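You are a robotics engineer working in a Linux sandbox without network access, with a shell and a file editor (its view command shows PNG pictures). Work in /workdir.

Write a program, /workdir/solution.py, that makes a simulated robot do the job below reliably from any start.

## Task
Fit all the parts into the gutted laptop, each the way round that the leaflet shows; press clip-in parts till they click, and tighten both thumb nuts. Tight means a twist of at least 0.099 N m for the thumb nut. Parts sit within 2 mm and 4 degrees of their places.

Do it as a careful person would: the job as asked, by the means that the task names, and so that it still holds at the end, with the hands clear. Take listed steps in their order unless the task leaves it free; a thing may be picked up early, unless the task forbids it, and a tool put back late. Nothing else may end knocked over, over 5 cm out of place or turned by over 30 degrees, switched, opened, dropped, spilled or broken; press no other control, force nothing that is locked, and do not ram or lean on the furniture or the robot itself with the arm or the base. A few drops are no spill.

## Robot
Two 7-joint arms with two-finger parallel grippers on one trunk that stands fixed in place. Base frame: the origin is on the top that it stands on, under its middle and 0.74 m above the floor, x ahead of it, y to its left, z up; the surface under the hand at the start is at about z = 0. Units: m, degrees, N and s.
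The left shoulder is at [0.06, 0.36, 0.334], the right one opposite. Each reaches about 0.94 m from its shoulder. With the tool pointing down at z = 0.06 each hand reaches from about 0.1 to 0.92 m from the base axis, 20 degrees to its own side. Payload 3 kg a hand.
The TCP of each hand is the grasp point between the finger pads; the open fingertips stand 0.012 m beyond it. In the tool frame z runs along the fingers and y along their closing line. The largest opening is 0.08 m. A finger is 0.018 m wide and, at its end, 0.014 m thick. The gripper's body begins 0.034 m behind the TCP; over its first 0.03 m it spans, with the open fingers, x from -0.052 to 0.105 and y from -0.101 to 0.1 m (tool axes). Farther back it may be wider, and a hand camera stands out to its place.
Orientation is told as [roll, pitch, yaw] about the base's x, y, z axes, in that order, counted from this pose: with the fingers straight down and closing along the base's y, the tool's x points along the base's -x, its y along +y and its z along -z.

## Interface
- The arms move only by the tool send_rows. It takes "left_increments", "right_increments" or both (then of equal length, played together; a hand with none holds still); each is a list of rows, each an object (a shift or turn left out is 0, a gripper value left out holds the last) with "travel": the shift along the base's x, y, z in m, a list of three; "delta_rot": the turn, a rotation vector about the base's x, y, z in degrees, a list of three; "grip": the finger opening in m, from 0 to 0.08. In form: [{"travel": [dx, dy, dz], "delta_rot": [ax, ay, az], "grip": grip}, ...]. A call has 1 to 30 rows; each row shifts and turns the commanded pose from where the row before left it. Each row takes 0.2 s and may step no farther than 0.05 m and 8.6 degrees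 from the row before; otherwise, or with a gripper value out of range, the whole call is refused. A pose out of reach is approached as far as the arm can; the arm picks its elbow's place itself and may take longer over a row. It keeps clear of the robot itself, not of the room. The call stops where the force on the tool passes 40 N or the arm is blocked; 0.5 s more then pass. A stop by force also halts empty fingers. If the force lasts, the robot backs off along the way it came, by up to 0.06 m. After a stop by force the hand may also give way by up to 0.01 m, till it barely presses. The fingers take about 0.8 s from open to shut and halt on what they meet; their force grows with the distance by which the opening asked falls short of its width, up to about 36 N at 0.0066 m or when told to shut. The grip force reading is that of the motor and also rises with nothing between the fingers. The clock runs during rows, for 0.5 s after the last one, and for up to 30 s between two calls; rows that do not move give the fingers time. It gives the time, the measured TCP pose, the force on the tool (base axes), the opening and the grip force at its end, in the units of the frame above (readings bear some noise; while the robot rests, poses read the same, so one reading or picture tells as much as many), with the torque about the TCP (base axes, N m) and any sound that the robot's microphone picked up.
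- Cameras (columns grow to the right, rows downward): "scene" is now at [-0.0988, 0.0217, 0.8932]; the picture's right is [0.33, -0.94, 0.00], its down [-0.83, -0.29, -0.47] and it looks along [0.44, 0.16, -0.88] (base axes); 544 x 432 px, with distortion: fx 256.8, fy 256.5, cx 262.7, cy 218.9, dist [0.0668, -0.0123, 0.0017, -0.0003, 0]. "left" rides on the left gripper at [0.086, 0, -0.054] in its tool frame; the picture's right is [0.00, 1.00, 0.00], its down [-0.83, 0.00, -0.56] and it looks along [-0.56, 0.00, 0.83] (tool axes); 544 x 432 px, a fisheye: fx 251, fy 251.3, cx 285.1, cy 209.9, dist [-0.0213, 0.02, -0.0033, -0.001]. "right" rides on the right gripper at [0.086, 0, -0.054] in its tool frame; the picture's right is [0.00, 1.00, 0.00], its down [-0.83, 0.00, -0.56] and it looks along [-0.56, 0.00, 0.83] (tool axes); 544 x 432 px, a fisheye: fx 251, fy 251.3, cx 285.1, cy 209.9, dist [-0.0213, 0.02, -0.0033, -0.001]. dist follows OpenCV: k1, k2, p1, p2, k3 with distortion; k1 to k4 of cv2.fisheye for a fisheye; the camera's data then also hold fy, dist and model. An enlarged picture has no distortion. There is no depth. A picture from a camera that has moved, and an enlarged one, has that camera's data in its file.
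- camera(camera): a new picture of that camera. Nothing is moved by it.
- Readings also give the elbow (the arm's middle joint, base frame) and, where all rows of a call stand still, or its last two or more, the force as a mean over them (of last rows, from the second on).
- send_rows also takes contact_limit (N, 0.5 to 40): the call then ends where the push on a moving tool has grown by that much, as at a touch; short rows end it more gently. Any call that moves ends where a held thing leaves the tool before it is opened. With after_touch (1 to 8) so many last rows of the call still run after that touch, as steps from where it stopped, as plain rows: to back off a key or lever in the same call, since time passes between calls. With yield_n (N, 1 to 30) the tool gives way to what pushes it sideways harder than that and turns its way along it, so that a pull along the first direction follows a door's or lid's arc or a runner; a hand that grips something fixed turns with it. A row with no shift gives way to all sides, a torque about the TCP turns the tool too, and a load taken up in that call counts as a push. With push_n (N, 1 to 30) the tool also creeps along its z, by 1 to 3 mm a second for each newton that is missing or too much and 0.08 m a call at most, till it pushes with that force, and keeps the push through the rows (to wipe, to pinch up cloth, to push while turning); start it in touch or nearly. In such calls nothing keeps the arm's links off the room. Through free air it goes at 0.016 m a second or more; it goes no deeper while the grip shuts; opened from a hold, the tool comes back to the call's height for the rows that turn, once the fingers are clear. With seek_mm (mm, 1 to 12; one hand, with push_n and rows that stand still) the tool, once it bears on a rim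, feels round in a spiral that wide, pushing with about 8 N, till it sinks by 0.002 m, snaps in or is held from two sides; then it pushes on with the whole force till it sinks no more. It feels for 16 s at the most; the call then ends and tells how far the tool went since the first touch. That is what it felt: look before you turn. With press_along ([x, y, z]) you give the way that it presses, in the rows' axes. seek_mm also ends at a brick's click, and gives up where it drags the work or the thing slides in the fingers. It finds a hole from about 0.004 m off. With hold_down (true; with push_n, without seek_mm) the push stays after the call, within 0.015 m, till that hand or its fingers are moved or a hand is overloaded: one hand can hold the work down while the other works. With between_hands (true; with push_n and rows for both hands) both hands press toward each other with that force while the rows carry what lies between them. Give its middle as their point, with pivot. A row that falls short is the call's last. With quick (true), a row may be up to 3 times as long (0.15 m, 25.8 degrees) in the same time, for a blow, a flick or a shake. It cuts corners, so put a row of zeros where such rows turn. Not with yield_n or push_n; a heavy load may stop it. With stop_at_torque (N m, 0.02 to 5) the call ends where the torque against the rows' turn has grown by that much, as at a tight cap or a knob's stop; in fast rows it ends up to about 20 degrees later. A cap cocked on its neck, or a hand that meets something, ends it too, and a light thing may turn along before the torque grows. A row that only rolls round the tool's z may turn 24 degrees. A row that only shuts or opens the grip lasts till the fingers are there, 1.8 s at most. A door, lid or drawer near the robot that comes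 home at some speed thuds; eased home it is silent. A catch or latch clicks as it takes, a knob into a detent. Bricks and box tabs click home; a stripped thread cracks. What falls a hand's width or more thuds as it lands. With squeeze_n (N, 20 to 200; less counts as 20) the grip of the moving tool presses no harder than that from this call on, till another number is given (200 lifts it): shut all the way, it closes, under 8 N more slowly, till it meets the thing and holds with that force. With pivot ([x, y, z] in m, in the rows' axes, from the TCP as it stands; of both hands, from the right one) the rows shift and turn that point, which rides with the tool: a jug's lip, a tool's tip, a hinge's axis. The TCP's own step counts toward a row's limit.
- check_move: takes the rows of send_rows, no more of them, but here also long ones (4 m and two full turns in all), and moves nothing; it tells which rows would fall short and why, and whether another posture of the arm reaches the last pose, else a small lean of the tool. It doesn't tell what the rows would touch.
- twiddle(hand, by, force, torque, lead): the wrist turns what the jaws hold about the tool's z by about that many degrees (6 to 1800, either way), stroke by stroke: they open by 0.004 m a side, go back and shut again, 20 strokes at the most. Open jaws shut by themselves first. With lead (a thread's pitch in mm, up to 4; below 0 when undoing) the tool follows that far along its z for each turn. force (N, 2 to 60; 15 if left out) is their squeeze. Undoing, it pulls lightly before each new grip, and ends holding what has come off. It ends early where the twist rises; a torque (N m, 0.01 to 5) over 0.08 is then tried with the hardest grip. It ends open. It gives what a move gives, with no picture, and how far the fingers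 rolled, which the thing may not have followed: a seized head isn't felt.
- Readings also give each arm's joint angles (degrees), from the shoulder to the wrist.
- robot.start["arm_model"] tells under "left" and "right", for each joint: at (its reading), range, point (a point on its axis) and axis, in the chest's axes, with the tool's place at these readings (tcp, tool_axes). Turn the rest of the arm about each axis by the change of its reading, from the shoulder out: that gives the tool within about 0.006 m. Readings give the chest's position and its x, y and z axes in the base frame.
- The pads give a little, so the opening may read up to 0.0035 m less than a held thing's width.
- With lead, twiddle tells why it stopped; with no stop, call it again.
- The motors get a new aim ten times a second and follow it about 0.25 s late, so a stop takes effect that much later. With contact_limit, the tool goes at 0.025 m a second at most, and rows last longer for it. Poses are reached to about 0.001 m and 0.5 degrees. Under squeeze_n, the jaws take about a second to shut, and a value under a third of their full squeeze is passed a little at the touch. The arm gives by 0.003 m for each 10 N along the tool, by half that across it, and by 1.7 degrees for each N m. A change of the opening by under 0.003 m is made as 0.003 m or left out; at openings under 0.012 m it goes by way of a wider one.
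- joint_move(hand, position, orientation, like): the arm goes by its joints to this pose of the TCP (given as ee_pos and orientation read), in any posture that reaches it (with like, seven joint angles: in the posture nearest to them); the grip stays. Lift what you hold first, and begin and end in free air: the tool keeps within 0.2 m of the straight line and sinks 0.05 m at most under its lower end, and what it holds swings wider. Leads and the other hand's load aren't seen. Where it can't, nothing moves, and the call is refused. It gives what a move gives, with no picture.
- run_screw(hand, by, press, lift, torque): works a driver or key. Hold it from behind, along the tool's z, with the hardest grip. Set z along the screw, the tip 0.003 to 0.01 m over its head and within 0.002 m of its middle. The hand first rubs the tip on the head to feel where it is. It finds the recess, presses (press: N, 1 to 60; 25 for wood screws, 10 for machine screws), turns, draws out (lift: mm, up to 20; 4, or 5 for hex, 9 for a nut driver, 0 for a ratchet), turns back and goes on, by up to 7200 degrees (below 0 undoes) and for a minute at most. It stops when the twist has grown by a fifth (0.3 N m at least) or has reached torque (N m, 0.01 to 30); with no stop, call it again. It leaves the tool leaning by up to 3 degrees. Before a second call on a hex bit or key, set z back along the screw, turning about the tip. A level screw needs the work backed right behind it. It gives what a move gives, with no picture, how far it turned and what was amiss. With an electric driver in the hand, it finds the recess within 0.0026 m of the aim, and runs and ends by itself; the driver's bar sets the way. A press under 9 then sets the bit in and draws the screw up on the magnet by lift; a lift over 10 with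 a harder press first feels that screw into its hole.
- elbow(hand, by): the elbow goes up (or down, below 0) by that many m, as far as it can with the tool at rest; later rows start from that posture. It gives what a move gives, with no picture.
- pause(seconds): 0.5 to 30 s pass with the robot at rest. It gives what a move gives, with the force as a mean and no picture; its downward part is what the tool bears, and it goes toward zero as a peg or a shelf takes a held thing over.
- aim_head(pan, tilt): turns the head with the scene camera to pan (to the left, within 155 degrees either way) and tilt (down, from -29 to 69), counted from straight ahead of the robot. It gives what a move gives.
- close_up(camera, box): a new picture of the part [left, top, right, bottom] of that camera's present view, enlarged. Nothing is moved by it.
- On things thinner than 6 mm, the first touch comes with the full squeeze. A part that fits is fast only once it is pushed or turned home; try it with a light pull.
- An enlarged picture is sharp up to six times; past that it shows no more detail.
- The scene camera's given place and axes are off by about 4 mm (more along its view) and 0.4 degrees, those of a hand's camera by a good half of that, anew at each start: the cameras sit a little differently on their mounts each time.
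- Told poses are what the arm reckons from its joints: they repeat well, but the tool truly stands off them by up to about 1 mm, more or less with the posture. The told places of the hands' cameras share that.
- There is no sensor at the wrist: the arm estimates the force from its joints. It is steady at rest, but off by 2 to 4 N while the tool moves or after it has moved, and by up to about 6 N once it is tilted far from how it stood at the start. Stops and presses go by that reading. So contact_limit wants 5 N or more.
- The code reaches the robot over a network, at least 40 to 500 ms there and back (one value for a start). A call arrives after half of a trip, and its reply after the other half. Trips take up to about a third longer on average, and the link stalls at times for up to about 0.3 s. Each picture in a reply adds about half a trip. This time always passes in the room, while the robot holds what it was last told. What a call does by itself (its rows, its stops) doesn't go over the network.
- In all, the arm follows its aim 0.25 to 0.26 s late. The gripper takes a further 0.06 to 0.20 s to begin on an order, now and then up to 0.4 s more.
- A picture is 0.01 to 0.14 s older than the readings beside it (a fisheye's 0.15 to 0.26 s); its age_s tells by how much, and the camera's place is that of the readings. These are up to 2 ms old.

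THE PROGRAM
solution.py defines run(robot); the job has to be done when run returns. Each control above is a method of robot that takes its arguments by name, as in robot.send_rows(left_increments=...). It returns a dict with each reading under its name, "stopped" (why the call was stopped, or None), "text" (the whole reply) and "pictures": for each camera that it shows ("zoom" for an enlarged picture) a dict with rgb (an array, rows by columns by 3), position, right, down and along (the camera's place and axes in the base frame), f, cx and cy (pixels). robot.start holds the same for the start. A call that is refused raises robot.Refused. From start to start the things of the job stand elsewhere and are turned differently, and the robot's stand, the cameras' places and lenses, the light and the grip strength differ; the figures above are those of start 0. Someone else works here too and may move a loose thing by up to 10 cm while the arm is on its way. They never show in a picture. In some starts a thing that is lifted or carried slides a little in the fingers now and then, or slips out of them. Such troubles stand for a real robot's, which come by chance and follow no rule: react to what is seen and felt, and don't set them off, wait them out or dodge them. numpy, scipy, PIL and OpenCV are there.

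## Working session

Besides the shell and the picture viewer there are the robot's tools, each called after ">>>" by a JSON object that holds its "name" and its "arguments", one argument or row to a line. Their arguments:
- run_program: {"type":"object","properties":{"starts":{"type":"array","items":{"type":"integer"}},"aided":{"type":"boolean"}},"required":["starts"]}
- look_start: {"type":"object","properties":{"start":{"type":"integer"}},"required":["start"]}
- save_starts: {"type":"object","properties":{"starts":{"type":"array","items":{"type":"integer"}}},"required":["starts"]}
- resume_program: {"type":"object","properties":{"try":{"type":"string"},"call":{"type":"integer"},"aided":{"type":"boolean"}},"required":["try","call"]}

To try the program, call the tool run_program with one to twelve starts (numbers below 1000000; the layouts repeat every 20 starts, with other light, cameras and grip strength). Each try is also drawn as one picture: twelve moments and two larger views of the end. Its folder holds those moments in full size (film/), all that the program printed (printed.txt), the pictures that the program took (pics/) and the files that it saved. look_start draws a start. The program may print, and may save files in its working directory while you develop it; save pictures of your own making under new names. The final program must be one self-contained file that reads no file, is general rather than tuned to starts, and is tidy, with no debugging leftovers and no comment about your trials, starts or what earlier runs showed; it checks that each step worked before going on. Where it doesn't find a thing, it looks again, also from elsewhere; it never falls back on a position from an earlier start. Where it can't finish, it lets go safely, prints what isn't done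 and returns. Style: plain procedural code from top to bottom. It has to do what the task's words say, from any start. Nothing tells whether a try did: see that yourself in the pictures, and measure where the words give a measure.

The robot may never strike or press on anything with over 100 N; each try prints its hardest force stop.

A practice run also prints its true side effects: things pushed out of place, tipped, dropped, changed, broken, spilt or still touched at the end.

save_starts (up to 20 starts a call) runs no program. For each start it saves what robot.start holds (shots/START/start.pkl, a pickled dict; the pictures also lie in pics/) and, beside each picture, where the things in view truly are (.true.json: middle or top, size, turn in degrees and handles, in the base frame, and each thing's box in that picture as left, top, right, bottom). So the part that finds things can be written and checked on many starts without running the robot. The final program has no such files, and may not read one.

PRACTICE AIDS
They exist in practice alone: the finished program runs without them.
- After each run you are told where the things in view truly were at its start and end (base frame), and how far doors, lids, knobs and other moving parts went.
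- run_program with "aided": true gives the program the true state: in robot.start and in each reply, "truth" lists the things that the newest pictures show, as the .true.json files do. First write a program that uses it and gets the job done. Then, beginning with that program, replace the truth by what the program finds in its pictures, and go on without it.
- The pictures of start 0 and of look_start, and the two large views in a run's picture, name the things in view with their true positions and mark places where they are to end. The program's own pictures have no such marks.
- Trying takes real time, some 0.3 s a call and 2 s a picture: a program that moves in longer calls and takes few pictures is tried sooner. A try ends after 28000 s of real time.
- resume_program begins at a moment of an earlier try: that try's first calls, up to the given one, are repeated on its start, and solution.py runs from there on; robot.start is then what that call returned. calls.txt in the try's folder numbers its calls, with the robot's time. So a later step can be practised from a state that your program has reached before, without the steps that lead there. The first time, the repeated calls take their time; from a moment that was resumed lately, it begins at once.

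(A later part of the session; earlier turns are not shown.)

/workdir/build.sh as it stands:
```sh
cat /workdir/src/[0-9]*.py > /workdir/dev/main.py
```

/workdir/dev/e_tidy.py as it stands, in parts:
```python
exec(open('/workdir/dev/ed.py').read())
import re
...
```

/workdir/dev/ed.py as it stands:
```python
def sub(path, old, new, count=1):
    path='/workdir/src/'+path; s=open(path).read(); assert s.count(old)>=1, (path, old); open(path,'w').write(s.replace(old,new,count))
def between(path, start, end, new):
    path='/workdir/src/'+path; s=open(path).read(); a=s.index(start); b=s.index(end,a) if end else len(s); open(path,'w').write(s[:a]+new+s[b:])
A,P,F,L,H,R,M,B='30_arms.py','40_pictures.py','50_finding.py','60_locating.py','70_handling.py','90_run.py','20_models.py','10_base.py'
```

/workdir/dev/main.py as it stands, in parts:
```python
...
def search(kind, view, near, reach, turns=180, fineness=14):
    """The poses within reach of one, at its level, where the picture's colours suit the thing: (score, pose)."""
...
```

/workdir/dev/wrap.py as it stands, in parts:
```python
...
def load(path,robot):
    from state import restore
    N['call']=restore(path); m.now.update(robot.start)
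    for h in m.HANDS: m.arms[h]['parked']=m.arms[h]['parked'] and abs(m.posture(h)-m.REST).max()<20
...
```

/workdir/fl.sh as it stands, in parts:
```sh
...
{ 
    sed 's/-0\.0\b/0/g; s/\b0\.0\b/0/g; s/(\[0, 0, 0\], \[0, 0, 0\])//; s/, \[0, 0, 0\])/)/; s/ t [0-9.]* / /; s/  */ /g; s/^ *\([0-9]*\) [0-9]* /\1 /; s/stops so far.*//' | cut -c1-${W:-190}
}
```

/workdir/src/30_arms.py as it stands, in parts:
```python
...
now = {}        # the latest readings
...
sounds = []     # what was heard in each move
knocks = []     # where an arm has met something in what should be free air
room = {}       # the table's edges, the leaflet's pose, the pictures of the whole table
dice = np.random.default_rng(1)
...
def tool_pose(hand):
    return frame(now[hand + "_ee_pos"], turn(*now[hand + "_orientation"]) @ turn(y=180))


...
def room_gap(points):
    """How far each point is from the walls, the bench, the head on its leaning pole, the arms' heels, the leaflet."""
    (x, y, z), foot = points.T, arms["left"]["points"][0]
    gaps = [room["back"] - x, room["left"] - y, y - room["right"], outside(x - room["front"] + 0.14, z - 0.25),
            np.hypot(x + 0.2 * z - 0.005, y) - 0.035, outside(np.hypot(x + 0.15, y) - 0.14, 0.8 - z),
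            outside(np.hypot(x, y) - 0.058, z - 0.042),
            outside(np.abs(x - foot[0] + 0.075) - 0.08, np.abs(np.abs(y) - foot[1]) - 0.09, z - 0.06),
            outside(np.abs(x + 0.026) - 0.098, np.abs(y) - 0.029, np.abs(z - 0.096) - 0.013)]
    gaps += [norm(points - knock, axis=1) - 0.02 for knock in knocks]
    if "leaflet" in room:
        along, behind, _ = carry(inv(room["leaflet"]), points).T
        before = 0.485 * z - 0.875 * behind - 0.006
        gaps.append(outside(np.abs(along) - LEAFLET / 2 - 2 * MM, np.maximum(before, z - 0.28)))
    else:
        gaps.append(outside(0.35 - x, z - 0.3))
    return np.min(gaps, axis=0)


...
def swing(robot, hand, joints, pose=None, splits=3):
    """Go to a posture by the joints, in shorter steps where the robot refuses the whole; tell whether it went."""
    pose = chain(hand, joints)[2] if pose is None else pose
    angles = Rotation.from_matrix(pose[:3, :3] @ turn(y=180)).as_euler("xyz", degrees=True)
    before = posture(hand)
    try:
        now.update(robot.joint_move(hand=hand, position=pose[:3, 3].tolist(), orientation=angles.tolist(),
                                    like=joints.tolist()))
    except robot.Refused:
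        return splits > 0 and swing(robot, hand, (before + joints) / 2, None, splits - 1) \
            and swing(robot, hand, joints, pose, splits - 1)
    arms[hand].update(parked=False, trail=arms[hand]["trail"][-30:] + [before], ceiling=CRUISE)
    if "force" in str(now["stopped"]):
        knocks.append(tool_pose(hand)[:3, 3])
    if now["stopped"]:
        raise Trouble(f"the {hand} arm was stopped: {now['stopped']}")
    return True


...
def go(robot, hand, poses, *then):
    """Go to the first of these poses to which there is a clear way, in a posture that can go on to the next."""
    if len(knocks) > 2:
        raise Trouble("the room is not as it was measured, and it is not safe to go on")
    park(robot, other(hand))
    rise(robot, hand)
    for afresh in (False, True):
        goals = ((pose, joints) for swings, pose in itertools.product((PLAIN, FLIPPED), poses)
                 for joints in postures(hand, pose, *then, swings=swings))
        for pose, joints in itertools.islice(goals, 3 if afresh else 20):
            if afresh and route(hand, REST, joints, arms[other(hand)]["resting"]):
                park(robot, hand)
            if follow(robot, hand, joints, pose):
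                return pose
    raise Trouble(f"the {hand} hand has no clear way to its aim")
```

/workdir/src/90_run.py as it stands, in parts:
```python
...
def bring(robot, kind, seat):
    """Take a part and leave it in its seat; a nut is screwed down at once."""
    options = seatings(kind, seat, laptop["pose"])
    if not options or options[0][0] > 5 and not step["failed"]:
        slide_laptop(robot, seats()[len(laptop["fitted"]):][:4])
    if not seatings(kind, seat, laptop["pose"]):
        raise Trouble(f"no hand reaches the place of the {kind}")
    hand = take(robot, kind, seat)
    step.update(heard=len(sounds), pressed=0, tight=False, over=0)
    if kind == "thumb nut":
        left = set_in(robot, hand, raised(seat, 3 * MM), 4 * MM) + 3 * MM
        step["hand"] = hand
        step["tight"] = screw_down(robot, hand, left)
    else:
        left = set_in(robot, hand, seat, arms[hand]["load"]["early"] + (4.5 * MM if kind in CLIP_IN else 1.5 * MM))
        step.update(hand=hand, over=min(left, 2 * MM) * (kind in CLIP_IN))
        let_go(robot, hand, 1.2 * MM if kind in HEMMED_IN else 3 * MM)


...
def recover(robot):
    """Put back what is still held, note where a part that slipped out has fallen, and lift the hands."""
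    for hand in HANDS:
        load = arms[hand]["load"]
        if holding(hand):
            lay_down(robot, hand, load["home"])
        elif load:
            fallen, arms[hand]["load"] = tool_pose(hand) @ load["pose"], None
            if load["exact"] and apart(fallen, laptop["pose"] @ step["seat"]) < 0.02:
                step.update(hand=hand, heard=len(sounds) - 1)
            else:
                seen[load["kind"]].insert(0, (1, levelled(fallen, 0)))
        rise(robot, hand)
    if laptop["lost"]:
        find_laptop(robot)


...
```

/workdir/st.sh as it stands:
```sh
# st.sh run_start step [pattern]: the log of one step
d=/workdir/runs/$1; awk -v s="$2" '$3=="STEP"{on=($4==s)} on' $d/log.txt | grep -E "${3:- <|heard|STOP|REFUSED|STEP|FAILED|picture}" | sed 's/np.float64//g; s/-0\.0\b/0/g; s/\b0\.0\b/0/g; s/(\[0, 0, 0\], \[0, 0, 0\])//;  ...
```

```bash
cd /workdir && cat > dev/e1.py <<'E'
exec(open('/workdir/dev/ed.py').read())
sub(A,'''    gaps += [norm(points - knock, axis=1) - 0.02 for knock in knocks]
''','')
sub(A,'knocks = []     # where an arm has met something in what should be free air\n','')
sub(A,'room = {}       # the table\'s edges, the leaflet\'s pose, the pictures of the whole table','room = {"knocks": 0}    # also the table\'s edges, the leaflet\'s pose, the pictures of the whole table')
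sub(A,'''    if "force" in str(now["stopped"]):
        knocks.append(tool_pose(hand)[:3, 3])
''','''    room["knocks"] += "force" in str(now["stopped"])
''')
sub(A,'if len(knocks) > 2:','if room["knocks"] > 2:')
sub(R,'step.update(hand=hand, heard=len(sounds) - 1)','step["hand"] = hand')
E
python dev/e1.py; sh build.sh; cat > dev/t_n4.py <<'E'
import re,glob,collections,numpy as np
v=collections.defaultdict(list)
for d in glob.glob('/workdir/runs/06[1245-9]_*/log.txt')+glob.glob('/workdir/runs/07*/log.txt'):
    if 'start56' in d or 'start42' in d: continue
    k=None
    for l in open(d):
        if ' STEP ' in l: k=l.split('STEP')[1].strip()
        g=re.search(r'<set_in \S+s (\S+)',l)
        if g: v[k].append(float(g.group(1)))
for k,a in v.items(): print(k,np.percentile(a,[0,10,50,90,100]).round(1),len(a))
E
python dev/t_n4.py; W=170 sh st.sh 065_start57 17 'SAY|<|STOP|heard' | head -20; grep -B12 -m1 "does not feel" runs/065_start33/log.txt | cut -c1-150
```

```text
0 main board [-0.1  0.1  0.2  0.3  0.5] 46
1 processor [-0.2  0.   1.   1.2  2. ] 46
2 solid state stick [-0.7  0.3  1.1  1.5  3.4] 46
3 wifi card [0.7 1.1 1.4 1.8 3.4] 45
4 ram module [0.1 0.5 1.  1.4 1.5] 46
5 ram module [-0.1  0.8  1.1  1.4  1.5] 46
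7 cooling fan [-0.2  0.   0.2  0.6  1.3] 45
8 port board [-0.4 -0.2  0.2  0.8  1.1] 46
9 heat sink [-0.3 -0.2  0.   0.3  1.1] 46
10 thumb nut [0.9 1.3 1.6 2.1 2.3] 46
11 thumb nut [0.9 1.3 1.6 2.1 3.1] 46
12 hinge cover [2.4 2.7 3.1 6.4 7.2] 46
13 hinge cover [2.2 2.7 3.1 5.2 7.5] 45
14 charging jack [0.4 0.8 1.4 3.8 4.3] 46
15 hard disk [-0.5  0.1  0.5  1.   3.2] 45
16 battery [0.  0.7 1.3 3.4 4.4] 47
17 speaker [-0.6 -0.2  0.2  4.8  5.5] 46
18 speaker [-0.4 -0.1  0.2  2.5  4.7] 46
6 coin cell [2.  2.2 2.6 3.4 4.7] 45
1449 <locate ('speaker', '(138.36 267.55 -0.41 | -0.00 0.00 -176.29)')
1449 <best_plan None
1449 <best_plan (6.6, 'right', -176, '(0.00 26.47 17.05 | 180.00 33.00 90.00)', False, 36)
1451 <clear_place (388.00 84.00 -0.40 | 0.00 0.00 180.00)
1470 <pick (-0.09 -0.19 -0.15 | -0.33 0.04 -0.16)
1482 <lay_down 
1488 <locate ('speaker', '(386.14 83.68 -0.35 | 0.00 -0.01 0.15)')
1488 <best_plan (3.9, 'left', 0, '(0.00 -0.00 15.70 | 180.00 0.00 -0.00)', True, 62)
1488 <best_plan None
1510 <pick (-0.09 -0.17 -0.58 | 0.02 0.16 0.13)
1600 <set_in TROUBLE the speaker does not go into its place
1600 <fit_part TROUBLE the speaker does not go into its place
1600 SAY Trouble: the speaker does not go into its place.
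1618 <lay_down 
1624 <find_laptop (349.94 393.74 0.02 | -0.11 0.02 -90.14)
1626 <locate ('speaker', '(385.52 83.90 -0.50 | 0.00 0.00 0.00)')
1626 <best_plan (3.6, 'left', 0, '(-0.00 0.00 15.70 | 180.00 0.00 180.00)', True, 62)
1626 <best_plan None
1647 <pick (-0.20 -0.05 -0.20 | -0.21 -0.19 -0.11)
1670 <set_in 0
  69   254 send r  ([0.0, 0.0, -2.5], [-0.0, 0.0, 0.0]) t 134.5 (216.7 174.7 40.3) [-0.1, 0.1, 73.6] F [-0.3, 0.3, 0.7] gap 0.0 gf 23.9  
  70   254 send r  ([0.0, 0.0, -2.5], [-0.0, 0.0, 0.0]) t 136.0 (216.7 174.9 37.8) [-0.1, 0.1, 73.6] F [-0.1, 0.5, 0.5] gap 0.0 gf 23.9  
  71   254 send r  ([0.0, 0.0, -2.5], [-0.0, 0.0, 0.0]) t 137.5 (216.3 174.7 35.2) [-0.1, 0.1, 73.6] F [-0.1, 0.3, 0.3] gap 0.0 gf 24.2  
  72   255 send r  ([0.0, 0.0, -2.5], [-0.0, 0.0, 0.0]) t 139.0 (216.5 174.7 33.0) [-0.1, 0.1, 73.6] F [0.8, 0.3, 0.0] gap 0.0 gf 24.4  
  73   255 send r  ([0.0, 0.0, -2.5], [-0.0, 0.0, 0.0]) t 140.4 (216.5 174.5 30.2) [-0.1, 0.1, 73.6] F [-0.6, 0.4, -0.2] gap 0.0 gf 23.9  
  74   256 send r  ([0.0, 0.0, -2.5], [-0.0, 0.0, 0.0]) t 141.9 (216.4 174.8 27.5) [-0.1, 0.1, 73.6] F [-1.1, 0.0, 0.7] gap 0.0 gf 24.1  
  75   256 send r  ([0.0, 0.0, -2.5], [-0.0, 0.0, 0.0]) t 143.4 (216.5 175.1 26.2) [-0.1, 0.1, 73.6] F [-1.2, 0.0, 2.2] gap 0.0 gf 24.1  
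  76   256 send r  ([0.0, 0.0, -2.5], [-0.0, 0.0, 0.0]) t 144.9 (216.5 175.1 25.9) [-0.2, 0.2, 73.6] F [-1.7, -2.2, 7.5] gap 0.0 gf 24.3  
  77   257 send r  ([0.0, 0.0, 3.2], [0, 0, 0]) t 146.0 (216.5 175.1 26.3) [-0.1, 0.1, 73.6] F [-1.5, 0.5, 1.2] gap 0.0 gf 24.5  
  78   257 send r  ([-0.0, -0.5, 43.7], [0.1, 0.1, 0.1]) t 147.3 (216.5 173.9 70.2) [-0.1, 0.1, 73.6] F [-0.3, -0.2, -1.0] gap 0.0 gf 23.9  
  79   258 send r  ([0.0, 0.0, 0.0], [0, 0, 0]) t 149.2 (216.6 173.7 69.9) [0.0, -0.3, 73.6] F [-0.3, 0.3, -0.5] gap 0.0799 gf 0.1  
  80   258 picture 20 right [ 0.216  0.175 -0.   ] 0.16
  80   258 <calibrate TROUBLE the right hand does not feel the laptop's floor
```

```bash
cd /workdir && grep "<calibrate\|<find_laptop\|<slide" runs/065_start33/log.txt | cut -c1-200; python - <<'E'
import pickle,glob,numpy as np
out=[]
for f in sorted(glob.glob('/workdir/runs/06[1245]_*/ck_ready.pkl')):
    a=pickle.load(open(f,'rb'))[1]; out+=[a[h]['level']*1e3 for h in a if a[h]['true']]
print(np.percentile(out,[0,2,10,50,90,98,100]).round(2))
E
awk '$1>=1510 && $1<=1560' runs/065_start57/log.txt | grep -v "picture" | sed 's/np.float64//g; s/-0\.0\b/0/g; s/\b0\.0\b/0/g; s/(\[0, 0, 0\], \[0, 0, 0\])//; s/, \[0, 0, 0\])/)/; s/ t [0-9.]* / /; s/  */ /g; s/^ *\([0-9]*\) [0-9]* /\1 /; s/±.*share//; s/stops so.*//' | cut -c1-150 | tail -42 | head -34
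```

```text
  80   258 <calibrate TROUBLE the right hand does not feel the laptop's floor
  86   263 <find_laptop 4.4s (266.74 286.20 -8.06 | -0.10 0.10 -90.67)
 123   291 <calibrate 28.0s ('right', '(0.53 1.02 -8.14 | 0.08 0.06 -0.09)', '(264.65 282.96 -0.50 | 0.00 0.00 -90.48)')
 158   315 <calibrate 24.7s ('left', '(1.53 -0.90 0.70 | 0.30 0.01 -0.22)', '(264.20 281.88 -0.60 | 0.00 0.00 -90.63)')
 794   693 <find_laptop 7.5s (264.77 283.76 -0.94 | 0.08 -0.03 -90.41)
 816   713 <find_laptop 5.4s (286.42 284.90 -1.10 | 0.25 -0.01 -91.29)
 816   713 <slide_laptop 26.8s [ 0.022 -0.     0.   ]
1529  1428 <find_laptop 6.2s (286.67 284.07 -0.91 | 0.08 0.04 -91.20)
1529  1431 <slide_laptop 8.8s [ 0.022 -0.     0.   ]
1666  1514 <find_laptop 4.1s (286.82 284.12 -0.43 | 0.04 0.00 -91.18)
1666  1515 <slide_laptop 5.1s [ 0.022 -0.     0.   ]
[-1.2  -1.02 -0.8  -0.4  -0.2   0.22  0.5 ]
1525 send l ([0.3, 0, -0.9]) (286.5 542.1 35.2) [0, 0.2, 89.7] F [-0.5, 0.5, -0.1] gap 0.0496 gf 33.6 
1526 fit check_load v 264 (286.19 541.76 19.66 | -0.01 -0.04 -90.47) d (0.11 -0.37 -0.14 | -0.01 0.12 -0.02)  0.53
1526 fit check_load v 264 (286.09 541.80 19.62 | 0.00 0.01 -90.50) d (0.08 -0.48 -0.18 | 0.00 0.17 -0.05)  0.55
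1526 fit check_load v 264 (286.07 541.41 19.88 | 0.02 -0.13 -90.54) d (0.47 -0.50 0.08 | 0.02 0.03 -0.10)  0.55
1527 fit measure_laptop v 265 (354.46 392.92 -0.43 | 0.05 0.07 -90.45) d (0.25 -0.07 -0.15 | -0.02 -0.00 -0.02)  0.29
1528 send l ([-0.5, -0.3, -1.5]) (285.2 542.0 34.4) [0, 0.2, 89.6] F [-1.6, 0.3, -0.5] gap 0.0496 gf 33.4 
1529 send l ([0.6, -0.2, -1.5]) (286.3 541.1 32.7) [0, 0.2, 89.6] F [-0.3, 0, 0.8] gap 0.0496 gf 33.4 
1530 send l ([-0.3, 0.5, -1.5]) (286.3 542.2 31.9) [0, 0.1, 89.6] F [-0.9, 0.7, 3.1] gap 0.0496 gf 33.2 
1531 send l ([-0.3, -0.3, -1.5]) (285.9 542.2 31.8) [0, 0.1, 89.6] F [1.2, -0.6, 7.6] gap 0.0496 gf 33.6 
1532 send l ([0, 0, 2.1]) (285.9 541.9 31.9) [0, 0.2, 89.6] F [-0.7, -0.7, 1.5] gap 0.0496 gf 33.0 
1533 send l ([0, 0, -1.5]) (285.8 542.1 31.8) [0, 0.1, 89.7] F [-1.0, -1.0, 7.5] gap 0.0496 gf 33.4 
1534 send l ([0, 0, -1.5]) (285.9 542.1 31.8) [0, 0.1, 89.7] F [-0.8, -1.4, 10.9] gap 0.0496 gf 33.8 
1535 send l ([0, 0, 2.4]) (285.8 542.1 31.8) [0, 0.1, 89.7] F [-0.8, -0.9, 4.4] gap 0.0496 gf 33.4 
1536 send l ([0, 0, 6.4]) (285.7 541.8 37.1) [-0.1, 0.2, 89.7] F [-1.4, 0.5, 0] gap 0.0496 gf 33.7 
1537 fit check_load v 266 (285.35 541.51 21.61 | 0.05 -0.08 -90.50) d (0.07 -0.44 -0.09 | -0.05 0.08 -0.05)  0.57
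1537 fit check_load v 266 (285.26 541.53 21.60 | 0.06 -0.04 -90.55) d (0.05 -0.54 -0.10 | -0.04 0.12 -0.10)  0.58
1537 fit check_load v 266 (285.25 541.33 21.72 | 0.05 -0.10 -90.54) d (0.25 -0.54 0.03 | -0.05 0.05 -0.09)  0.57
1538 fit measure_laptop v 267 (354.36 393.09 -0.29 | 0.03 0.10 -90.47) d (-0.16 -0.09 0.13 | -0.02 0.03 -0.02)  0.29
1539 send l ([0.2, 0, -1.5]) (285.7 542.1 35.2) [0, 0.2, 89.6] F [-0.1, 0.1, 0.6] gap 0.0496 gf 33.5 
1540 send l ([0.2, -0.2, -1.5]) (285.4 541.1 33.6) [0, 0.2, 89.6] F [-1.2, -0.1, 0.5] gap 0.0496 gf 34.5 
1541 send l ([0.4, 0.6, -1.5]) (286.6 541.8 31.9) [-0.1, 0.2, 89.6] F [-0.1, 0.2, 1.1] gap 0.0496 gf 33.4 
1542 send l ([-0.5, 0, -1.5]) (285.8 542.2 31.5) [0, 0.1, 89.7] F [0.2, -0.5, 4.5] gap 0.0496 gf 33.6 
1543 send l ([0, -0.3, -1.5]) (285.8 542.3 31.5) [0, 0.1, 89.7] F [-0.9, -1.1, 11.1] gap 0.0496 gf 33.2 
1544 send l ([0, -0.3, -1.5]) (285.8 542.2 31.5) [0, 0, 89.7] F [-0.9, 1.0, 13.9] gap 0.0496 gf 33.6 
1545 send l ([0, 0, 2.9]) (285.7 542.0 31.5) [0, 0.1, 89.7] F [-1.3, -0.1, 4.2] gap 0.0496 gf 33.6 
1546 send l ([0, 0, -1.5]) (285.7 542.1 31.5) [0, 0.1, 89.7] F [-0.9, -1.0, 11.1] gap 0.0496 gf 33.2 
1547 send l ([0, 0, -1.5]) (285.7 542.1 31.5) [0, 0.1, 89.7] F [-1.1, -1.3, 14.4] gap 0.0496 gf 33.6 
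1548 send l ([0, 0, 2.5]) (285.7 541.9 31.5) [0, 0.1, 89.7] F [-0.3, -1.4, 8.2] gap 0.0496 gf 33.8 
1549 send l ([0, 0, 6.9]) (285.8 541.8 36.2) [0, 0.2, 89.6] F [-1.0, 0.4, 0.7] gap 0.0496 gf 33.0 
1550 fit check_load v 268 (285.81 541.43 20.60 | -0.01 -0.02 -90.53) d (0.14 -0.06 -0.20 | -0.01 0.14 0.02)  0.48
1550 fit check_load v 268 (285.28 541.49 20.54 | 0.13 0.08 -90.65) d (0.08 -0.58 -0.26 | 0.13 0.24 -0.10)  0.56
1550 fit check_load v 268 (285.20 540.98 20.87 | 0.11 -0.10 -90.64) d (0.60 -0.66 0.07 | 0.11 0.06 -0.09)  0.56
1551 fit measure_laptop v 269 (354.21 392.95 -0.32 | 0.01 0.12 -90.48) d (0.14 -0.15 -0.03 | -0.01 0.02 -0.01)  0.29
1552 send l ([0.8, 0, -1.5]) (286.9 541.7 34.9) [0, 0.2, 89.7] F [-1.3, 0.6, 0.3] gap 0.0496 gf 33.5 
```

>>> {"name": "run_program", "arguments": {
  "starts": [42,56,41,45,46,51,52,58,59,70,73,75]
}}

```text
start 42: the program ran to its end; ended at 2703 s after 1750 calls; force stops 0; side effects: none; picture: runs/066_start42/film.png
truly, at the start (base frame, m): gutted laptop middle [0.315, 0.211, 0.009], turned -88.0 degrees; main board middle [0.353, 0.708, 0.017], turned 1.0 degrees; heat sink middle [0.418, 0.508, 0.009], turned -125.0 degrees; port board middle [0.65, -0.04, 0.005], turned 178.0 degrees; laptop speaker middle [0.658, -0.127, 0.005], turned 117.0 degrees; laptop speaker middle [0.503, 0.011, 0.005], turned 105.0 degrees; processor middle [0.247, -0.118, 0.015], turned -91.0 degrees; ram module middle [0.243, -0.044, 0.016], turned -91.0 degrees; ram module middle [0.305, -0.046, 0.016], turned -91.0 degrees; solid state stick middle [0.305, -0.144, 0.016], turned -91.0 degrees; wifi card middle [0.246, -0.178, 0.016], turned -91.0 degrees; coin cell middle [0.299, -0.216, 0.016], turned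 -91.0 degrees; thumb nut middle [0.513, 0.163, 0.005], turned -116.0 degrees; hinge cover middle [0.407, -0.112, 0.005], turned 74.0 degrees; hinge cover middle [0.392, -0.023, 0.005], turned 111.0 degrees; slim hard disk middle [0.322, -0.34, 0.004], turned 4.0 degrees
truly, at the end (base frame, m): gutted laptop middle [0.354, 0.215, 0.009], turned -89.0 degrees; main board middle [0.388, 0.184, 0.022], turned -89.0 degrees; heat sink middle [0.409, 0.303, 0.019], turned -89.0 degrees; cooling fan middle [0.406, 0.339, 0.015], turned -89.0 degrees; port board middle [0.345, 0.352, 0.017], turned -87.0 degrees; laptop speaker middle [0.286, 0.066, 0.015], turned -89.0 degrees; laptop speaker middle [0.282, 0.362, 0.015], turned 91.0 degrees; ram module middle [0.365, 0.146, 0.02], turned -89.0 degrees; ram module middle [0.415, 0.147, 0.02], turned -89.0 degrees; solid state stick middle [0.347, 0.239, 0.02], turned -89.0 degrees; wifi card middle [0.418, 0.096, 0.02], turned -89.0 degrees; thumb nut middle [0.433, 0.253, 0.028], turned -36.0 degrees; hinge cover middle [0.458, 0.274, 0.015], turned 91.0 degrees; hinge cover middle [0.46, 0.16, 0.015], turned 91.0 degrees; slim hard disk middle [0.285, 0.129, 0.014], turned -89.0 degrees; flat battery pack middle [0.283, 0.258, 0.015], turned -89.0 degrees
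7 left arm was stopped: stopped (left hand): held thing left t; 8 port board has slid too far in fingers.; 10 thumb nut is not where it was.; 13 hinge cover has slid too far in fingers.

start 56: the program ran to its end; ended at 3038 s after 1795 calls; force stops 0; side effects: none; picture: runs/066_start56/film.png
truly, at the start (base frame, m): gutted laptop middle [0.281, 0.275, 0.009], turned -90.0 degrees; heat sink middle [0.375, 0.536, 0.009], turned -98.0 degrees; cooling fan middle [0.392, 0.67, 0.005], turned -107.0 degrees; port board middle [0.574, 0.107, 0.005], turned 119.0 degrees; laptop speaker middle [0.357, -0.143, 0.005], turned 106.0 degrees; laptop speaker middle [0.331, -0.246, 0.005], turned 89.0 degrees; processor middle [0.23, -0.036, 0.015], turned -91.0 degrees; ram module middle [0.225, 0.038, 0.016], turned -91.0 degrees; ram module middle [0.287, 0.036, 0.016], turned -91.0 degrees; solid state stick middle [0.287, -0.062, 0.016], turned -91.0 degrees; wifi card middle [0.228, -0.096, 0.016], turned -91.0 degrees; coin cell middle [0.281, -0.133, 0.016], turned -91.0 degrees; thumb nut middle [0.389, 0.012, 0.005], turned -90.0 degrees; charging jack middle [0.373, -0.084, 0.006], turned 120.0 degrees; hinge cover middle [0.162, -0.021, 0.005], turned 67.0 degrees; hinge cover middle [0.469, 0.042, 0.005], turned -140.0 degrees
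truly, at the end (base frame, m): gutted laptop middle [0.321, 0.277, 0.009], turned -92.0 degrees; main board middle [0.353, 0.245, 0.022], turned -92.0 degrees; heat sink middle [0.38, 0.363, 0.019], turned -91.0 degrees; cooling fan middle [0.378, 0.399, 0.015], turned -92.0 degrees; port board middle [0.318, 0.414, 0.017], turned -90.0 degrees; laptop speaker middle [0.247, 0.131, 0.015], turned 88.0 degrees; laptop speaker middle [0.255, 0.427, 0.015], turned 88.0 degrees; ram module middle [0.328, 0.207, 0.02], turned -92.0 degrees; ram module middle [0.378, 0.206, 0.02], turned -92.0 degrees; solid state stick middle [0.315, 0.302, 0.02], turned -92.0 degrees; wifi card middle [0.379, 0.155, 0.02], turned -92.0 degrees; thumb nut middle [0.401, 0.311, 0.028], turned -109.0 degrees; charging jack middle [0.388, 0.117, 0.016], turned -92.0 degrees; hinge cover middle [0.427, 0.331, 0.015], turned 89.0 degrees; hinge cover middle [0.424, 0.217, 0.015], turned -92.0 degrees; slim hard disk middle [0.248, 0.194, 0.014], turned -92.0 degrees
0 left arm was stopped: stopped (left hand): held thing left t; 14 right hand was stopped: stopped in row 3 (right hand): held ; 17 left hand has no clear way to its aim.; 18 right arm was stopped: stopped (right hand): held thing left; 18 speaker is not where it was. x4

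start 41: the program ran to its end; ended at 2529 s after 1543 calls; force stops 0; side effects: none; picture: runs/066_start41/film.png
truly, at the start (base frame, m): gutted laptop middle [0.295, 0.154, 0.009], turned -93.0 degrees; heat sink middle [0.379, 0.459, 0.009], turned -79.0 degrees; port board middle [0.524, -0.016, 0.005], turned 170.0 degrees; laptop speaker middle [0.555, -0.175, 0.005], turned -68.0 degrees; laptop speaker middle [0.359, -0.115, 0.005], turned 141.0 degrees; processor middle [0.145, -0.186, 0.015], turned -66.0 degrees; ram module middle [0.11, -0.121, 0.016], turned -66.0 degrees; ram module middle [0.167, -0.096, 0.016], turned -66.0 degrees; solid state stick middle [0.208, -0.185, 0.016], turned -66.0 degrees; wifi card middle [0.169, -0.241, 0.016], turned -66.0 degrees; thumb nut middle [0.384, -0.172, 0.005], turned 27.0 degrees; thumb nut middle [0.446, -0.063, 0.005], turned -48.0 degrees; hinge cover middle [0.443, -0.186, 0.005], turned 112.0 degrees; hinge cover middle [0.581, -0.074, 0.005], turned 92.0 degrees; slim hard disk middle [0.33, -0.329, 0.004], turned -16.0 degrees; flat battery pack middle [0.533, 0.093, 0.005], turned 8.0 degrees
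truly, at the end (base frame, m): gutted laptop middle [0.295, 0.154, 0.009], turned -94.0 degrees; main board middle [0.327, 0.12, 0.022], turned -94.0 degrees; heat sink middle [0.358, 0.237, 0.019], turned -94.0 degrees; cooling fan middle [0.356, 0.273, 0.015], turned -93.0 degrees; port board middle [0.297, 0.291, 0.017], turned -93.0 degrees; laptop speaker middle [0.216, 0.011, 0.015], turned -94.0 degrees; laptop speaker middle [0.235, 0.306, 0.015], turned -94.0 degrees; ram module middle [0.351, 0.081, 0.02], turned -94.0 degrees; ram module middle [0.301, 0.084, 0.02], turned -94.0 degrees; solid state stick middle [0.291, 0.179, 0.02], turned -94.0 degrees; wifi card middle [0.35, 0.03, 0.02], turned -93.0 degrees; thumb nut middle [0.377, 0.185, 0.028], turned -70.0 degrees; hinge cover middle [0.396, 0.091, 0.015], turned 86.0 degrees; hinge cover middle [0.403, 0.204, 0.015], turned 86.0 degrees; slim hard disk middle [0.22, 0.074, 0.014], turned -93.0 degrees; flat battery pack middle [0.228, 0.202, 0.015], turned -94.0 degrees

start 45: the program ran to its end; ended at 2885 s after 1748 calls; force stops 0; side effects: none; picture: runs/066_start45/film.png
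truly, at the start (base frame, m): gutted laptop middle [0.359, 0.304, 0.009], turned -89.0 degrees; main board middle [0.268, 0.786, 0.009], turned -8.0 degrees; heat sink middle [0.411, 0.62, 0.009], turned -107.0 degrees; cooling fan middle [0.449, 0.771, 0.005], turned 24.0 degrees; port board middle [0.503, -0.081, 0.005], turned 82.0 degrees; laptop speaker middle [0.569, 0.282, 0.005], turned -108.0 degrees; laptop speaker middle [0.459, -0.183, 0.005], turned 147.0 degrees; processor middle [0.251, -0.015, 0.015], turned -93.0 degrees; ram module middle [0.25, 0.06, 0.016], turned -93.0 degrees; ram module middle [0.312, 0.056, 0.016], turned -93.0 degrees; solid state stick middle [0.308, -0.042, 0.016], turned -93.0 degrees; wifi card middle [0.248, -0.074, 0.016], turned -93.0 degrees; coin cell middle [0.299, -0.114, 0.016], turned -93.0 degrees; thumb nut middle [0.171, 0.015, 0.005], turned -130.0 degrees; thumb nut middle [0.103, 0.054, 0.005], turned 43.0 degrees; charging jack middle [0.273, -0.175, 0.006], turned 55.0 degrees
truly, at the end (base frame, m): gutted laptop middle [0.36, 0.305, 0.009], turned -89.0 degrees; main board middle [0.394, 0.274, 0.022], turned -89.0 degrees; heat sink middle [0.417, 0.393, 0.019], turned -89.0 degrees; cooling fan middle [0.412, 0.429, 0.015], turned -89.0 degrees; port board middle [0.352, 0.443, 0.017], turned -89.0 degrees; laptop speaker middle [0.292, 0.156, 0.015], turned 91.0 degrees; laptop speaker middle [0.288, 0.452, 0.015], turned 91.0 degrees; processor middle [0.41, 0.342, 0.019], turned -89.0 degrees; ram module middle [0.371, 0.236, 0.02], turned -89.0 degrees; ram module middle [0.421, 0.236, 0.02], turned -89.0 degrees; solid state stick middle [0.354, 0.329, 0.02], turned -89.0 degrees; wifi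 card middle [0.423, 0.185, 0.02], turned -89.0 degrees; coin cell middle [0.373, 0.185, 0.02], turned -93.0 degrees; thumb nut middle [0.38, 0.342, 0.028], turned -145.0 degrees; charging jack middle [0.434, 0.148, 0.016], turned -89.0 degrees; hinge cover middle [0.465, 0.249, 0.015], turned -90.0 degrees
3 wifi card has slid too far in fingers.; 6 coin cell has slid too far in fingers.; 13 hinge cover has slid too far in fingers.

start 46: the program ran to its end; ended at 2415 s after 1596 calls; force stops 0; side effects: none; picture: runs/066_start46/film.png
truly, at the start (base frame, m): gutted laptop middle [0.331, 0.196, 0.009], turned -90.0 degrees; main board middle [0.375, 0.692, 0.015], turned 93.0 degrees; heat sink middle [0.413, 0.459, 0.009], turned -99.0 degrees; cooling fan middle [0.401, 0.6, 0.005], turned -94.0 degrees; port board middle [0.532, -0.238, 0.005], turned -174.0 degrees; laptop speaker middle [0.42, -0.232, 0.005], turned -46.0 degrees; laptop speaker middle [0.646, -0.005, 0.005], turned 156.0 degrees; processor middle [0.266, -0.12, 0.015], turned -94.0 degrees; ram module middle [0.265, -0.046, 0.016], turned -94.0 degrees; ram module middle [0.327, -0.05, 0.016], turned -94.0 degrees; solid state stick middle [0.322, -0.148, 0.016], turned -94.0 degrees; wifi card middle [0.262, -0.18, 0.016], turned -94.0 degrees; coin cell middle [0.313, -0.22, 0.016], turned -94.0 degrees; thumb nut middle [0.574, 0.012, 0.005], turned -36.0 degrees; charging jack middle [0.643, -0.085, 0.006], turned -124.0 degrees; hinge cover middle [0.118, -0.064, 0.005], turned -41.0 degrees
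truly, at the end (base frame, m): gutted laptop middle [0.33, 0.196, 0.009], turned -90.0 degrees; main board middle [0.365, 0.164, 0.022], turned -90.0 degrees; heat sink middle [0.387, 0.283, 0.019], turned -89.0 degrees; cooling fan middle [0.385, 0.319, 0.015], turned -90.0 degrees; port board middle [0.324, 0.333, 0.017], turned -90.0 degrees; laptop speaker middle [0.261, 0.343, 0.015], turned 90.0 degrees; laptop speaker middle [0.26, 0.048, 0.015], turned -90.0 degrees; ram module middle [0.341, 0.126, 0.02], turned -90.0 degrees; ram module middle [0.391, 0.126, 0.02], turned -90.0 degrees; solid state stick middle [0.324, 0.22, 0.02], turned -90.0 degrees; wifi card middle [0.393, 0.075, 0.02], turned -90.0 degrees; coin cell middle [0.343, 0.075, 0.02], turned -94.0 degrees; thumb nut middle [0.35, 0.232, 0.028], turned 38.0 degrees; charging jack middle [0.403, 0.038, 0.016], turned -90.0 degrees; hinge cover middle [0.436, 0.139, 0.015], turned 90.0 degrees; hinge cover middle [0.435, 0.253, 0.015], turned -90.0 degrees
9 heat sink is not where it was.

start 51: the program ran to its end; ended at 2769 s after 1560 calls; force stops 0; side effects: none; picture: runs/066_start51/film.png
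truly, at the start (base frame, m): gutted laptop middle [0.335, 0.31, 0.009], turned -90.0 degrees; main board middle [0.202, 0.652, 0.018], turned 3.0 degrees; heat sink middle [0.423, 0.573, 0.009], turned -83.0 degrees; cooling fan middle [0.449, 0.794, 0.005], turned 94.0 degrees; port board middle [0.096, 0.172, 0.005], turned -97.0 degrees; laptop speaker middle [0.593, -0.04, 0.005], turned 76.0 degrees; laptop speaker middle [0.385, -0.147, 0.005], turned 75.0 degrees; processor middle [0.247, -0.039, 0.015], turned -87.0 degrees; ram module middle [0.237, 0.034, 0.016], turned -87.0 degrees; ram module middle [0.299, 0.038, 0.016], turned -87.0 degrees; solid state stick middle [0.307, -0.06, 0.016], turned -87.0 degrees; wifi card middle [0.251, -0.099, 0.016], turned -87.0 degrees; coin cell middle [0.307, -0.132, 0.016], turned -87.0 degrees; thumb nut middle [0.19, 0.289, 0.005], turned 145.0 degrees; charging jack middle [0.45, 0.04, 0.006], turned 113.0 degrees; hinge cover middle [0.622, 0.086, 0.005], turned 177.0 degrees
truly, at the end (base frame, m): gutted laptop middle [0.335, 0.311, 0.009], turned -90.0 degrees; main board middle [0.369, 0.279, 0.022], turned -90.0 degrees; heat sink middle [0.392, 0.397, 0.019], turned -90.0 degrees; cooling fan middle [0.389, 0.433, 0.015], turned -90.0 degrees; port board middle [0.329, 0.448, 0.017], turned -90.0 degrees; laptop speaker middle [0.265, 0.162, 0.015], turned 90.0 degrees; laptop speaker middle [0.265, 0.458, 0.015], turned -90.0 degrees; ram module middle [0.345, 0.241, 0.02], turned -90.0 degrees; ram module middle [0.395, 0.241, 0.02], turned -90.0 degrees; solid state stick middle [0.329, 0.335, 0.02], turned -90.0 degrees; wifi card middle [0.397, 0.19, 0.02], turned -90.0 degrees; thumb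 nut middle [0.415, 0.347, 0.028], turned -136.0 degrees; charging jack middle [0.407, 0.153, 0.016], turned -90.0 degrees; hinge cover middle [0.44, 0.254, 0.015], turned -90.0 degrees; hinge cover middle [0.44, 0.368, 0.015], turned 90.0 degrees; slim hard disk middle [0.265, 0.226, 0.014], turned -90.0 degrees

start 52: the program ran to its end; ended at 2780 s after 1554 calls; force stops 0; side effects: none; picture: runs/066_start52/film.png
truly, at the start (base frame, m): gutted laptop middle [0.346, 0.073, 0.009], turned -92.0 degrees; main board middle [0.367, 0.551, 0.015], turned -81.0 degrees; heat sink middle [0.405, 0.342, 0.009], turned -90.0 degrees; cooling fan middle [0.407, 0.461, 0.005], turned -86.0 degrees; port board middle [0.376, -0.249, 0.005], turned -109.0 degrees; laptop speaker middle [0.631, -0.024, 0.005], turned 178.0 degrees; laptop speaker middle [0.517, -0.058, 0.005], turned 101.0 degrees; processor middle [0.244, -0.274, 0.015], turned -91.0 degrees; ram module middle [0.239, -0.2, 0.016], turned -91.0 degrees; ram module middle [0.301, -0.201, 0.016], turned -91.0 degrees; solid state stick middle [0.301, -0.299, 0.016], turned -91.0 degrees; wifi card middle [0.242, -0.334, 0.016], turned -91.0 degrees; coin cell middle [0.295, -0.371, 0.016], turned -91.0 degrees; thumb nut middle [0.516, 0.0, 0.005], turned -167.0 degrees; charging jack middle [0.178, -0.274, 0.006], turned -15.0 degrees; hinge cover middle [0.294, -0.444, 0.005], turned 147.0 degrees
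truly, at the end (base frame, m): gutted laptop middle [0.344, 0.072, 0.009], turned -92.0 degrees; main board middle [0.378, 0.04, 0.022], turned -92.0 degrees; heat sink middle [0.404, 0.157, 0.019], turned -92.0 degrees; cooling fan middle [0.402, 0.193, 0.015], turned -92.0 degrees; port board middle [0.342, 0.21, 0.017], turned -92.0 degrees; laptop speaker middle [0.27, -0.074, 0.015], turned -91.0 degrees; laptop speaker middle [0.279, 0.222, 0.015], turned 88.0 degrees; ram module middle [0.353, 0.002, 0.02], turned -92.0 degrees; ram module middle [0.403, 0.001, 0.02], turned -92.0 degrees; solid state stick middle [0.339, 0.097, 0.02], turned -92.0 degrees; wifi card middle [0.403, -0.05, 0.02], turned -92.0 degrees; thumb nut middle [0.426, 0.106, 0.028], turned 173.0 degrees; hinge cover middle [0.451, 0.126, 0.015], turned 88.0 degrees; hinge cover middle [0.448, 0.012, 0.015], turned -92.0 degrees; slim hard disk middle [0.272, -0.011, 0.014], turned -92.0 degrees; flat battery pack middle [0.276, 0.118, 0.015], turned -92.0 degrees
15 hard disk is not where it was.

start 58: the program ran to its end; ended at 2517 s after 1570 calls; force stops 0; side effects: none; picture: runs/066_start58/film.png
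truly, at the start (base frame, m): gutted laptop middle [0.285, 0.26, 0.009], turned -90.0 degrees; main board middle [0.263, 0.683, 0.019], turned 176.0 degrees; heat sink middle [0.357, 0.537, 0.009], turned -95.0 degrees; cooling fan middle [0.355, 0.683, 0.005], turned -144.0 degrees; port board middle [0.328, 0.034, 0.005], turned -119.0 degrees; laptop speaker middle [0.566, 0.005, 0.005], turned 147.0 degrees; laptop speaker middle [0.114, -0.101, 0.005], turned 88.0 degrees; processor middle [0.201, -0.054, 0.015], turned -89.0 degrees; ram module middle [0.194, 0.02, 0.016], turned -89.0 degrees; ram module middle [0.256, 0.021, 0.016], turned -89.0 degrees; solid state stick middle [0.259, -0.077, 0.016], turned -89.0 degrees; wifi card middle [0.201, -0.114, 0.016], turned -89.0 degrees; coin cell middle [0.256, -0.149, 0.016], turned -89.0 degrees; thumb nut middle [0.336, -0.214, 0.005], turned 76.0 degrees; thumb nut middle [0.381, -0.139, 0.005], turned -61.0 degrees; charging jack middle [0.457, -0.193, 0.006], turned 25.0 degrees
truly, at the end (base frame, m): gutted laptop middle [0.284, 0.26, 0.009], turned -89.0 degrees; main board middle [0.318, 0.229, 0.022], turned -89.0 degrees; heat sink middle [0.341, 0.348, 0.019], turned -90.0 degrees; cooling fan middle [0.337, 0.383, 0.015], turned -90.0 degrees; port board middle [0.277, 0.397, 0.017], turned -90.0 degrees; laptop speaker middle [0.212, 0.407, 0.015], turned -90.0 degrees; laptop speaker middle [0.215, 0.111, 0.015], turned -89.0 degrees; ram module middle [0.294, 0.191, 0.02], turned -89.0 degrees; ram module middle [0.344, 0.191, 0.02], turned -89.0 degrees; solid state stick middle [0.277, 0.284, 0.02], turned -89.0 degrees; wifi card middle [0.347, 0.14, 0.02], turned -90.0 degrees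; coin cell middle [0.297, 0.14, 0.02], turned -88.0 degrees; charging jack middle [0.357, 0.103, 0.016], turned -91.0 degrees; hinge cover middle [0.388, 0.318, 0.015], turned -90.0 degrees; hinge cover middle [0.389, 0.204, 0.015], turned -90.0 degrees; slim hard disk middle [0.215, 0.174, 0.014], turned -89.0 degrees
16 battery is not where it was.

start 59: the program ran to its end; ended at 2326 s after 1540 calls; force stops 0; side effects: none; picture: runs/066_start59/film.png
truly, at the start (base frame, m): gutted laptop middle [0.317, 0.313, 0.009], turned -87.0 degrees; main board middle [0.369, 0.779, 0.016], turned -81.0 degrees; heat sink middle [0.41, 0.585, 0.009], turned -90.0 degrees; cooling fan middle [0.379, 0.709, 0.005], turned -85.0 degrees; port board middle [0.523, -0.006, 0.005], turned 98.0 degrees; laptop speaker middle [0.448, -0.124, 0.005], turned 98.0 degrees; laptop speaker middle [0.652, 0.039, 0.005], turned 109.0 degrees; processor middle [0.249, -0.012, 0.015], turned -90.0 degrees; ram module middle [0.243, 0.062, 0.016], turned -90.0 degrees; ram module middle [0.305, 0.062, 0.016], turned -90.0 degrees; solid state stick middle [0.307, -0.036, 0.016], turned -90.0 degrees; wifi card middle [0.249, -0.072, 0.016], turned -90.0 degrees; coin cell middle [0.303, -0.108, 0.016], turned -90.0 degrees; thumb nut middle [0.593, 0.147, 0.005], turned 99.0 degrees; thumb nut middle [0.48, 0.418, 0.005], turned 172.0 degrees; charging jack middle [0.46, -0.045, 0.006], turned -100.0 degrees
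truly, at the end (base frame, m): gutted laptop middle [0.353, 0.313, 0.009], turned -89.0 degrees; main board middle [0.388, 0.282, 0.022], turned -89.0 degrees; heat sink middle [0.409, 0.401, 0.019], turned -89.0 degrees; cooling fan middle [0.405, 0.437, 0.015], turned -89.0 degrees; port board middle [0.345, 0.45, 0.017], turned -88.0 degrees; laptop speaker middle [0.281, 0.459, 0.015], turned -89.0 degrees; laptop speaker middle [0.286, 0.163, 0.015], turned -89.0 degrees; processor middle [0.403, 0.35, 0.019], turned -89.0 degrees; ram module middle [0.365, 0.243, 0.02], turned -89.0 degrees; ram module middle [0.415, 0.244, 0.02], turned -89.0 degrees; solid state stick middle [0.347, 0.337, 0.02], turned -89.0 degrees; wifi card middle [0.418, 0.193, 0.02], turned -89.0 degrees; coin cell middle [0.368, 0.192, 0.02], turned -89.0 degrees; thumb nut middle [0.373, 0.349, 0.028], turned 176.0 degrees; thumb nut middle [0.433, 0.351, 0.028], turned 142.0 degrees; charging jack middle [0.428, 0.156, 0.016], turned -89.0 degrees
10 thumb nut is not where it was.

start 70: the program ran to its end; ended at 2596 s after 1606 calls; force stops 0; side effects: none; picture: runs/066_start70/film.png
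truly, at the start (base frame, m): gutted laptop middle [0.289, 0.047, 0.009], turned -90.0 degrees; main board middle [0.291, 0.545, 0.016], turned -40.0 degrees; heat sink middle [0.351, 0.315, 0.009], turned -81.0 degrees; cooling fan middle [0.345, 0.482, 0.005], turned -81.0 degrees; port board middle [0.453, -0.299, 0.005], turned 17.0 degrees; laptop speaker middle [0.353, -0.449, 0.005], turned -113.0 degrees; laptop speaker middle [0.45, -0.199, 0.005], turned 46.0 degrees; processor middle [0.204, -0.274, 0.015], turned -88.0 degrees; ram module middle [0.195, -0.2, 0.016], turned -88.0 degrees; ram module middle [0.257, -0.198, 0.016], turned -88.0 degrees; solid state stick middle [0.263, -0.295, 0.016], turned -88.0 degrees; wifi card middle [0.207, -0.334, 0.016], turned -88.0 degrees; coin cell middle [0.262, -0.368, 0.016], turned -88.0 degrees; hinge cover middle [0.074, -0.219, 0.005], turned -47.0 degrees; hinge cover middle [0.015, -0.093, 0.005], turned -140.0 degrees; slim hard disk middle [0.355, -0.252, 0.004], turned -4.0 degrees
truly, at the end (base frame, m): gutted laptop middle [0.288, 0.047, 0.009], turned -90.0 degrees; main board middle [0.323, 0.015, 0.022], turned -90.0 degrees; heat sink middle [0.345, 0.133, 0.019], turned -89.0 degrees; cooling fan middle [0.342, 0.17, 0.015], turned -89.0 degrees; port board middle [0.282, 0.184, 0.017], turned -90.0 degrees; laptop speaker middle [0.217, 0.194, 0.015], turned -90.0 degrees; laptop speaker middle [0.22, -0.102, 0.015], turned 91.0 degrees; processor middle [0.338, 0.083, 0.019], turned -89.0 degrees; ram module middle [0.299, -0.023, 0.02], turned -90.0 degrees; ram module middle [0.349, -0.023, 0.02], turned -89.0 degrees; solid state stick middle [0.282, 0.07, 0.02], turned -90.0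 degrees; wifi card middle [0.351, -0.074, 0.02], turned -89.0 degrees; coin cell middle [0.301, -0.074, 0.02], turned -119.0 degrees; hinge cover middle [0.393, 0.104, 0.015], turned -90.0 degrees; hinge cover middle [0.394, -0.01, 0.015], turned -90.0 degrees; slim hard disk middle [0.219, -0.039, 0.014], turned -90.0 degrees

start 73: the program ran to its end; ended at 3287 s after 1783 calls; force stops 0; side effects: none; picture: runs/066_start73/film.png
truly, at the start (base frame, m): gutted laptop middle [0.285, 0.26, 0.009], turned -90.0 degrees; main board middle [0.124, 0.599, 0.016], turned 142.0 degrees; heat sink middle [0.354, 0.567, 0.009], turned -100.0 degrees; cooling fan middle [0.348, 0.776, 0.005], turned 142.0 degrees; port board middle [0.4, -0.081, 0.005], turned -16.0 degrees; laptop speaker middle [0.45, 0.033, 0.005], turned -60.0 degrees; laptop speaker middle [0.556, -0.127, 0.005], turned -150.0 degrees; processor middle [0.245, -0.059, 0.015], turned -86.0 degrees; ram module middle [0.234, 0.014, 0.016], turned -86.0 degrees; ram module middle [0.296, 0.019, 0.016], turned -86.0 degrees; solid state stick middle [0.305, -0.079, 0.016], turned -86.0 degrees; wifi card middle [0.25, -0.119, 0.016], turned -86.0 degrees; coin cell middle [0.306, -0.151, 0.016], turned -86.0 degrees; thumb nut middle [0.058, -0.123, 0.005], turned -68.0 degrees; charging jack middle [-0.034, 0.077, 0.006], turned 153.0 degrees; hinge cover middle [0.43, 0.247, 0.005], turned 71.0 degrees
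truly, at the end (base frame, m): gutted laptop middle [0.308, 0.262, 0.009], turned -91.0 degrees; main board middle [0.341, 0.23, 0.022], turned -90.0 degrees; heat sink middle [0.366, 0.348, 0.019], turned -90.0 degrees; cooling fan middle [0.363, 0.384, 0.015], turned -91.0 degrees; port board middle [0.303, 0.399, 0.017], turned -90.0 degrees; laptop speaker middle [0.239, 0.41, 0.015], turned -90.0 degrees; laptop speaker middle [0.236, 0.114, 0.015], turned -91.0 degrees; ram module middle [0.317, 0.192, 0.02], turned -90.0 degrees; ram module middle [0.367, 0.192, 0.02], turned -90.0 degrees; solid state stick middle [0.302, 0.286, 0.02], turned -90.0 degrees; wifi card middle [0.369, 0.141, 0.02], turned -90.0 degrees; hinge cover middle [0.413, 0.318, 0.015], turned -91.0 degrees; hinge cover middle [0.412, 0.204, 0.015], turned 89.0 degrees; slim hard disk middle [0.237, 0.178, 0.014], turned -91.0 degrees; flat battery pack middle [0.238, 0.307, 0.015], turned -91.0 degrees
3 left arm was stopped: stopped (left hand): held thing left t

start 75: the program ran to its end; ended at 2800 s after 1697 calls; force stops 0; side effects: none; picture: runs/066_start75/film.png
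truly, at the start (base frame, m): gutted laptop middle [0.282, 0.206, 0.009], turned -91.0 degrees; main board middle [0.275, 0.706, 0.015], turned 146.0 degrees; heat sink middle [0.331, 0.481, 0.009], turned -95.0 degrees; cooling fan middle [0.378, 0.695, 0.005], turned 7.0 degrees; port board middle [0.303, -0.131, 0.005], turned -106.0 degrees; laptop speaker middle [0.463, -0.188, 0.005], turned -49.0 degrees; laptop speaker middle [0.337, -0.037, 0.005], turned 159.0 degrees; processor middle [0.148, -0.118, 0.015], turned -92.0 degrees; ram module middle [0.144, -0.044, 0.016], turned -92.0 degrees; ram module middle [0.206, -0.045, 0.016], turned -92.0 degrees; solid state stick middle [0.205, -0.143, 0.016], turned -92.0 degrees; wifi card middle [0.146, -0.178, 0.016], turned -92.0 degrees; coin cell middle [0.199, -0.215, 0.016], turned -92.0 degrees; thumb nut middle [0.512, -0.096, 0.005], turned -5.0 degrees; charging jack middle [-0.062, 0.09, 0.006], turned 42.0 degrees; hinge cover middle [0.403, -0.151, 0.005], turned 105.0 degrees
truly, at the end (base frame, m): gutted laptop middle [0.281, 0.207, 0.009], turned -91.0 degrees; main board middle [0.314, 0.174, 0.022], turned -91.0 degrees; heat sink middle [0.339, 0.292, 0.019], turned -90.0 degrees; cooling fan middle [0.337, 0.329, 0.015], turned -91.0 degrees; port board middle [0.278, 0.344, 0.017], turned -91.0 degrees; laptop speaker middle [0.208, 0.06, 0.015], turned -91.0 degrees; laptop speaker middle [0.213, 0.356, 0.015], turned -91.0 degrees; ram module middle [0.29, 0.137, 0.02], turned -91.0 degrees; ram module middle [0.34, 0.136, 0.02], turned -91.0 degrees; solid state stick middle [0.275, 0.231, 0.02], turned -91.0 degrees; wifi card middle [0.341, 0.085, 0.02], turned -91.0 degrees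; thumb nut middle [0.301, 0.242, 0.028], turned 96.0 degrees; hinge cover middle [0.387, 0.262, 0.015], turned 89.0 degrees; hinge cover middle [0.385, 0.148, 0.015], turned -91.0 degrees; slim hard disk middle [0.21, 0.123, 0.014], turned -91.0 degrees; flat battery pack middle [0.212, 0.252, 0.015], turned -91.0 degrees
```

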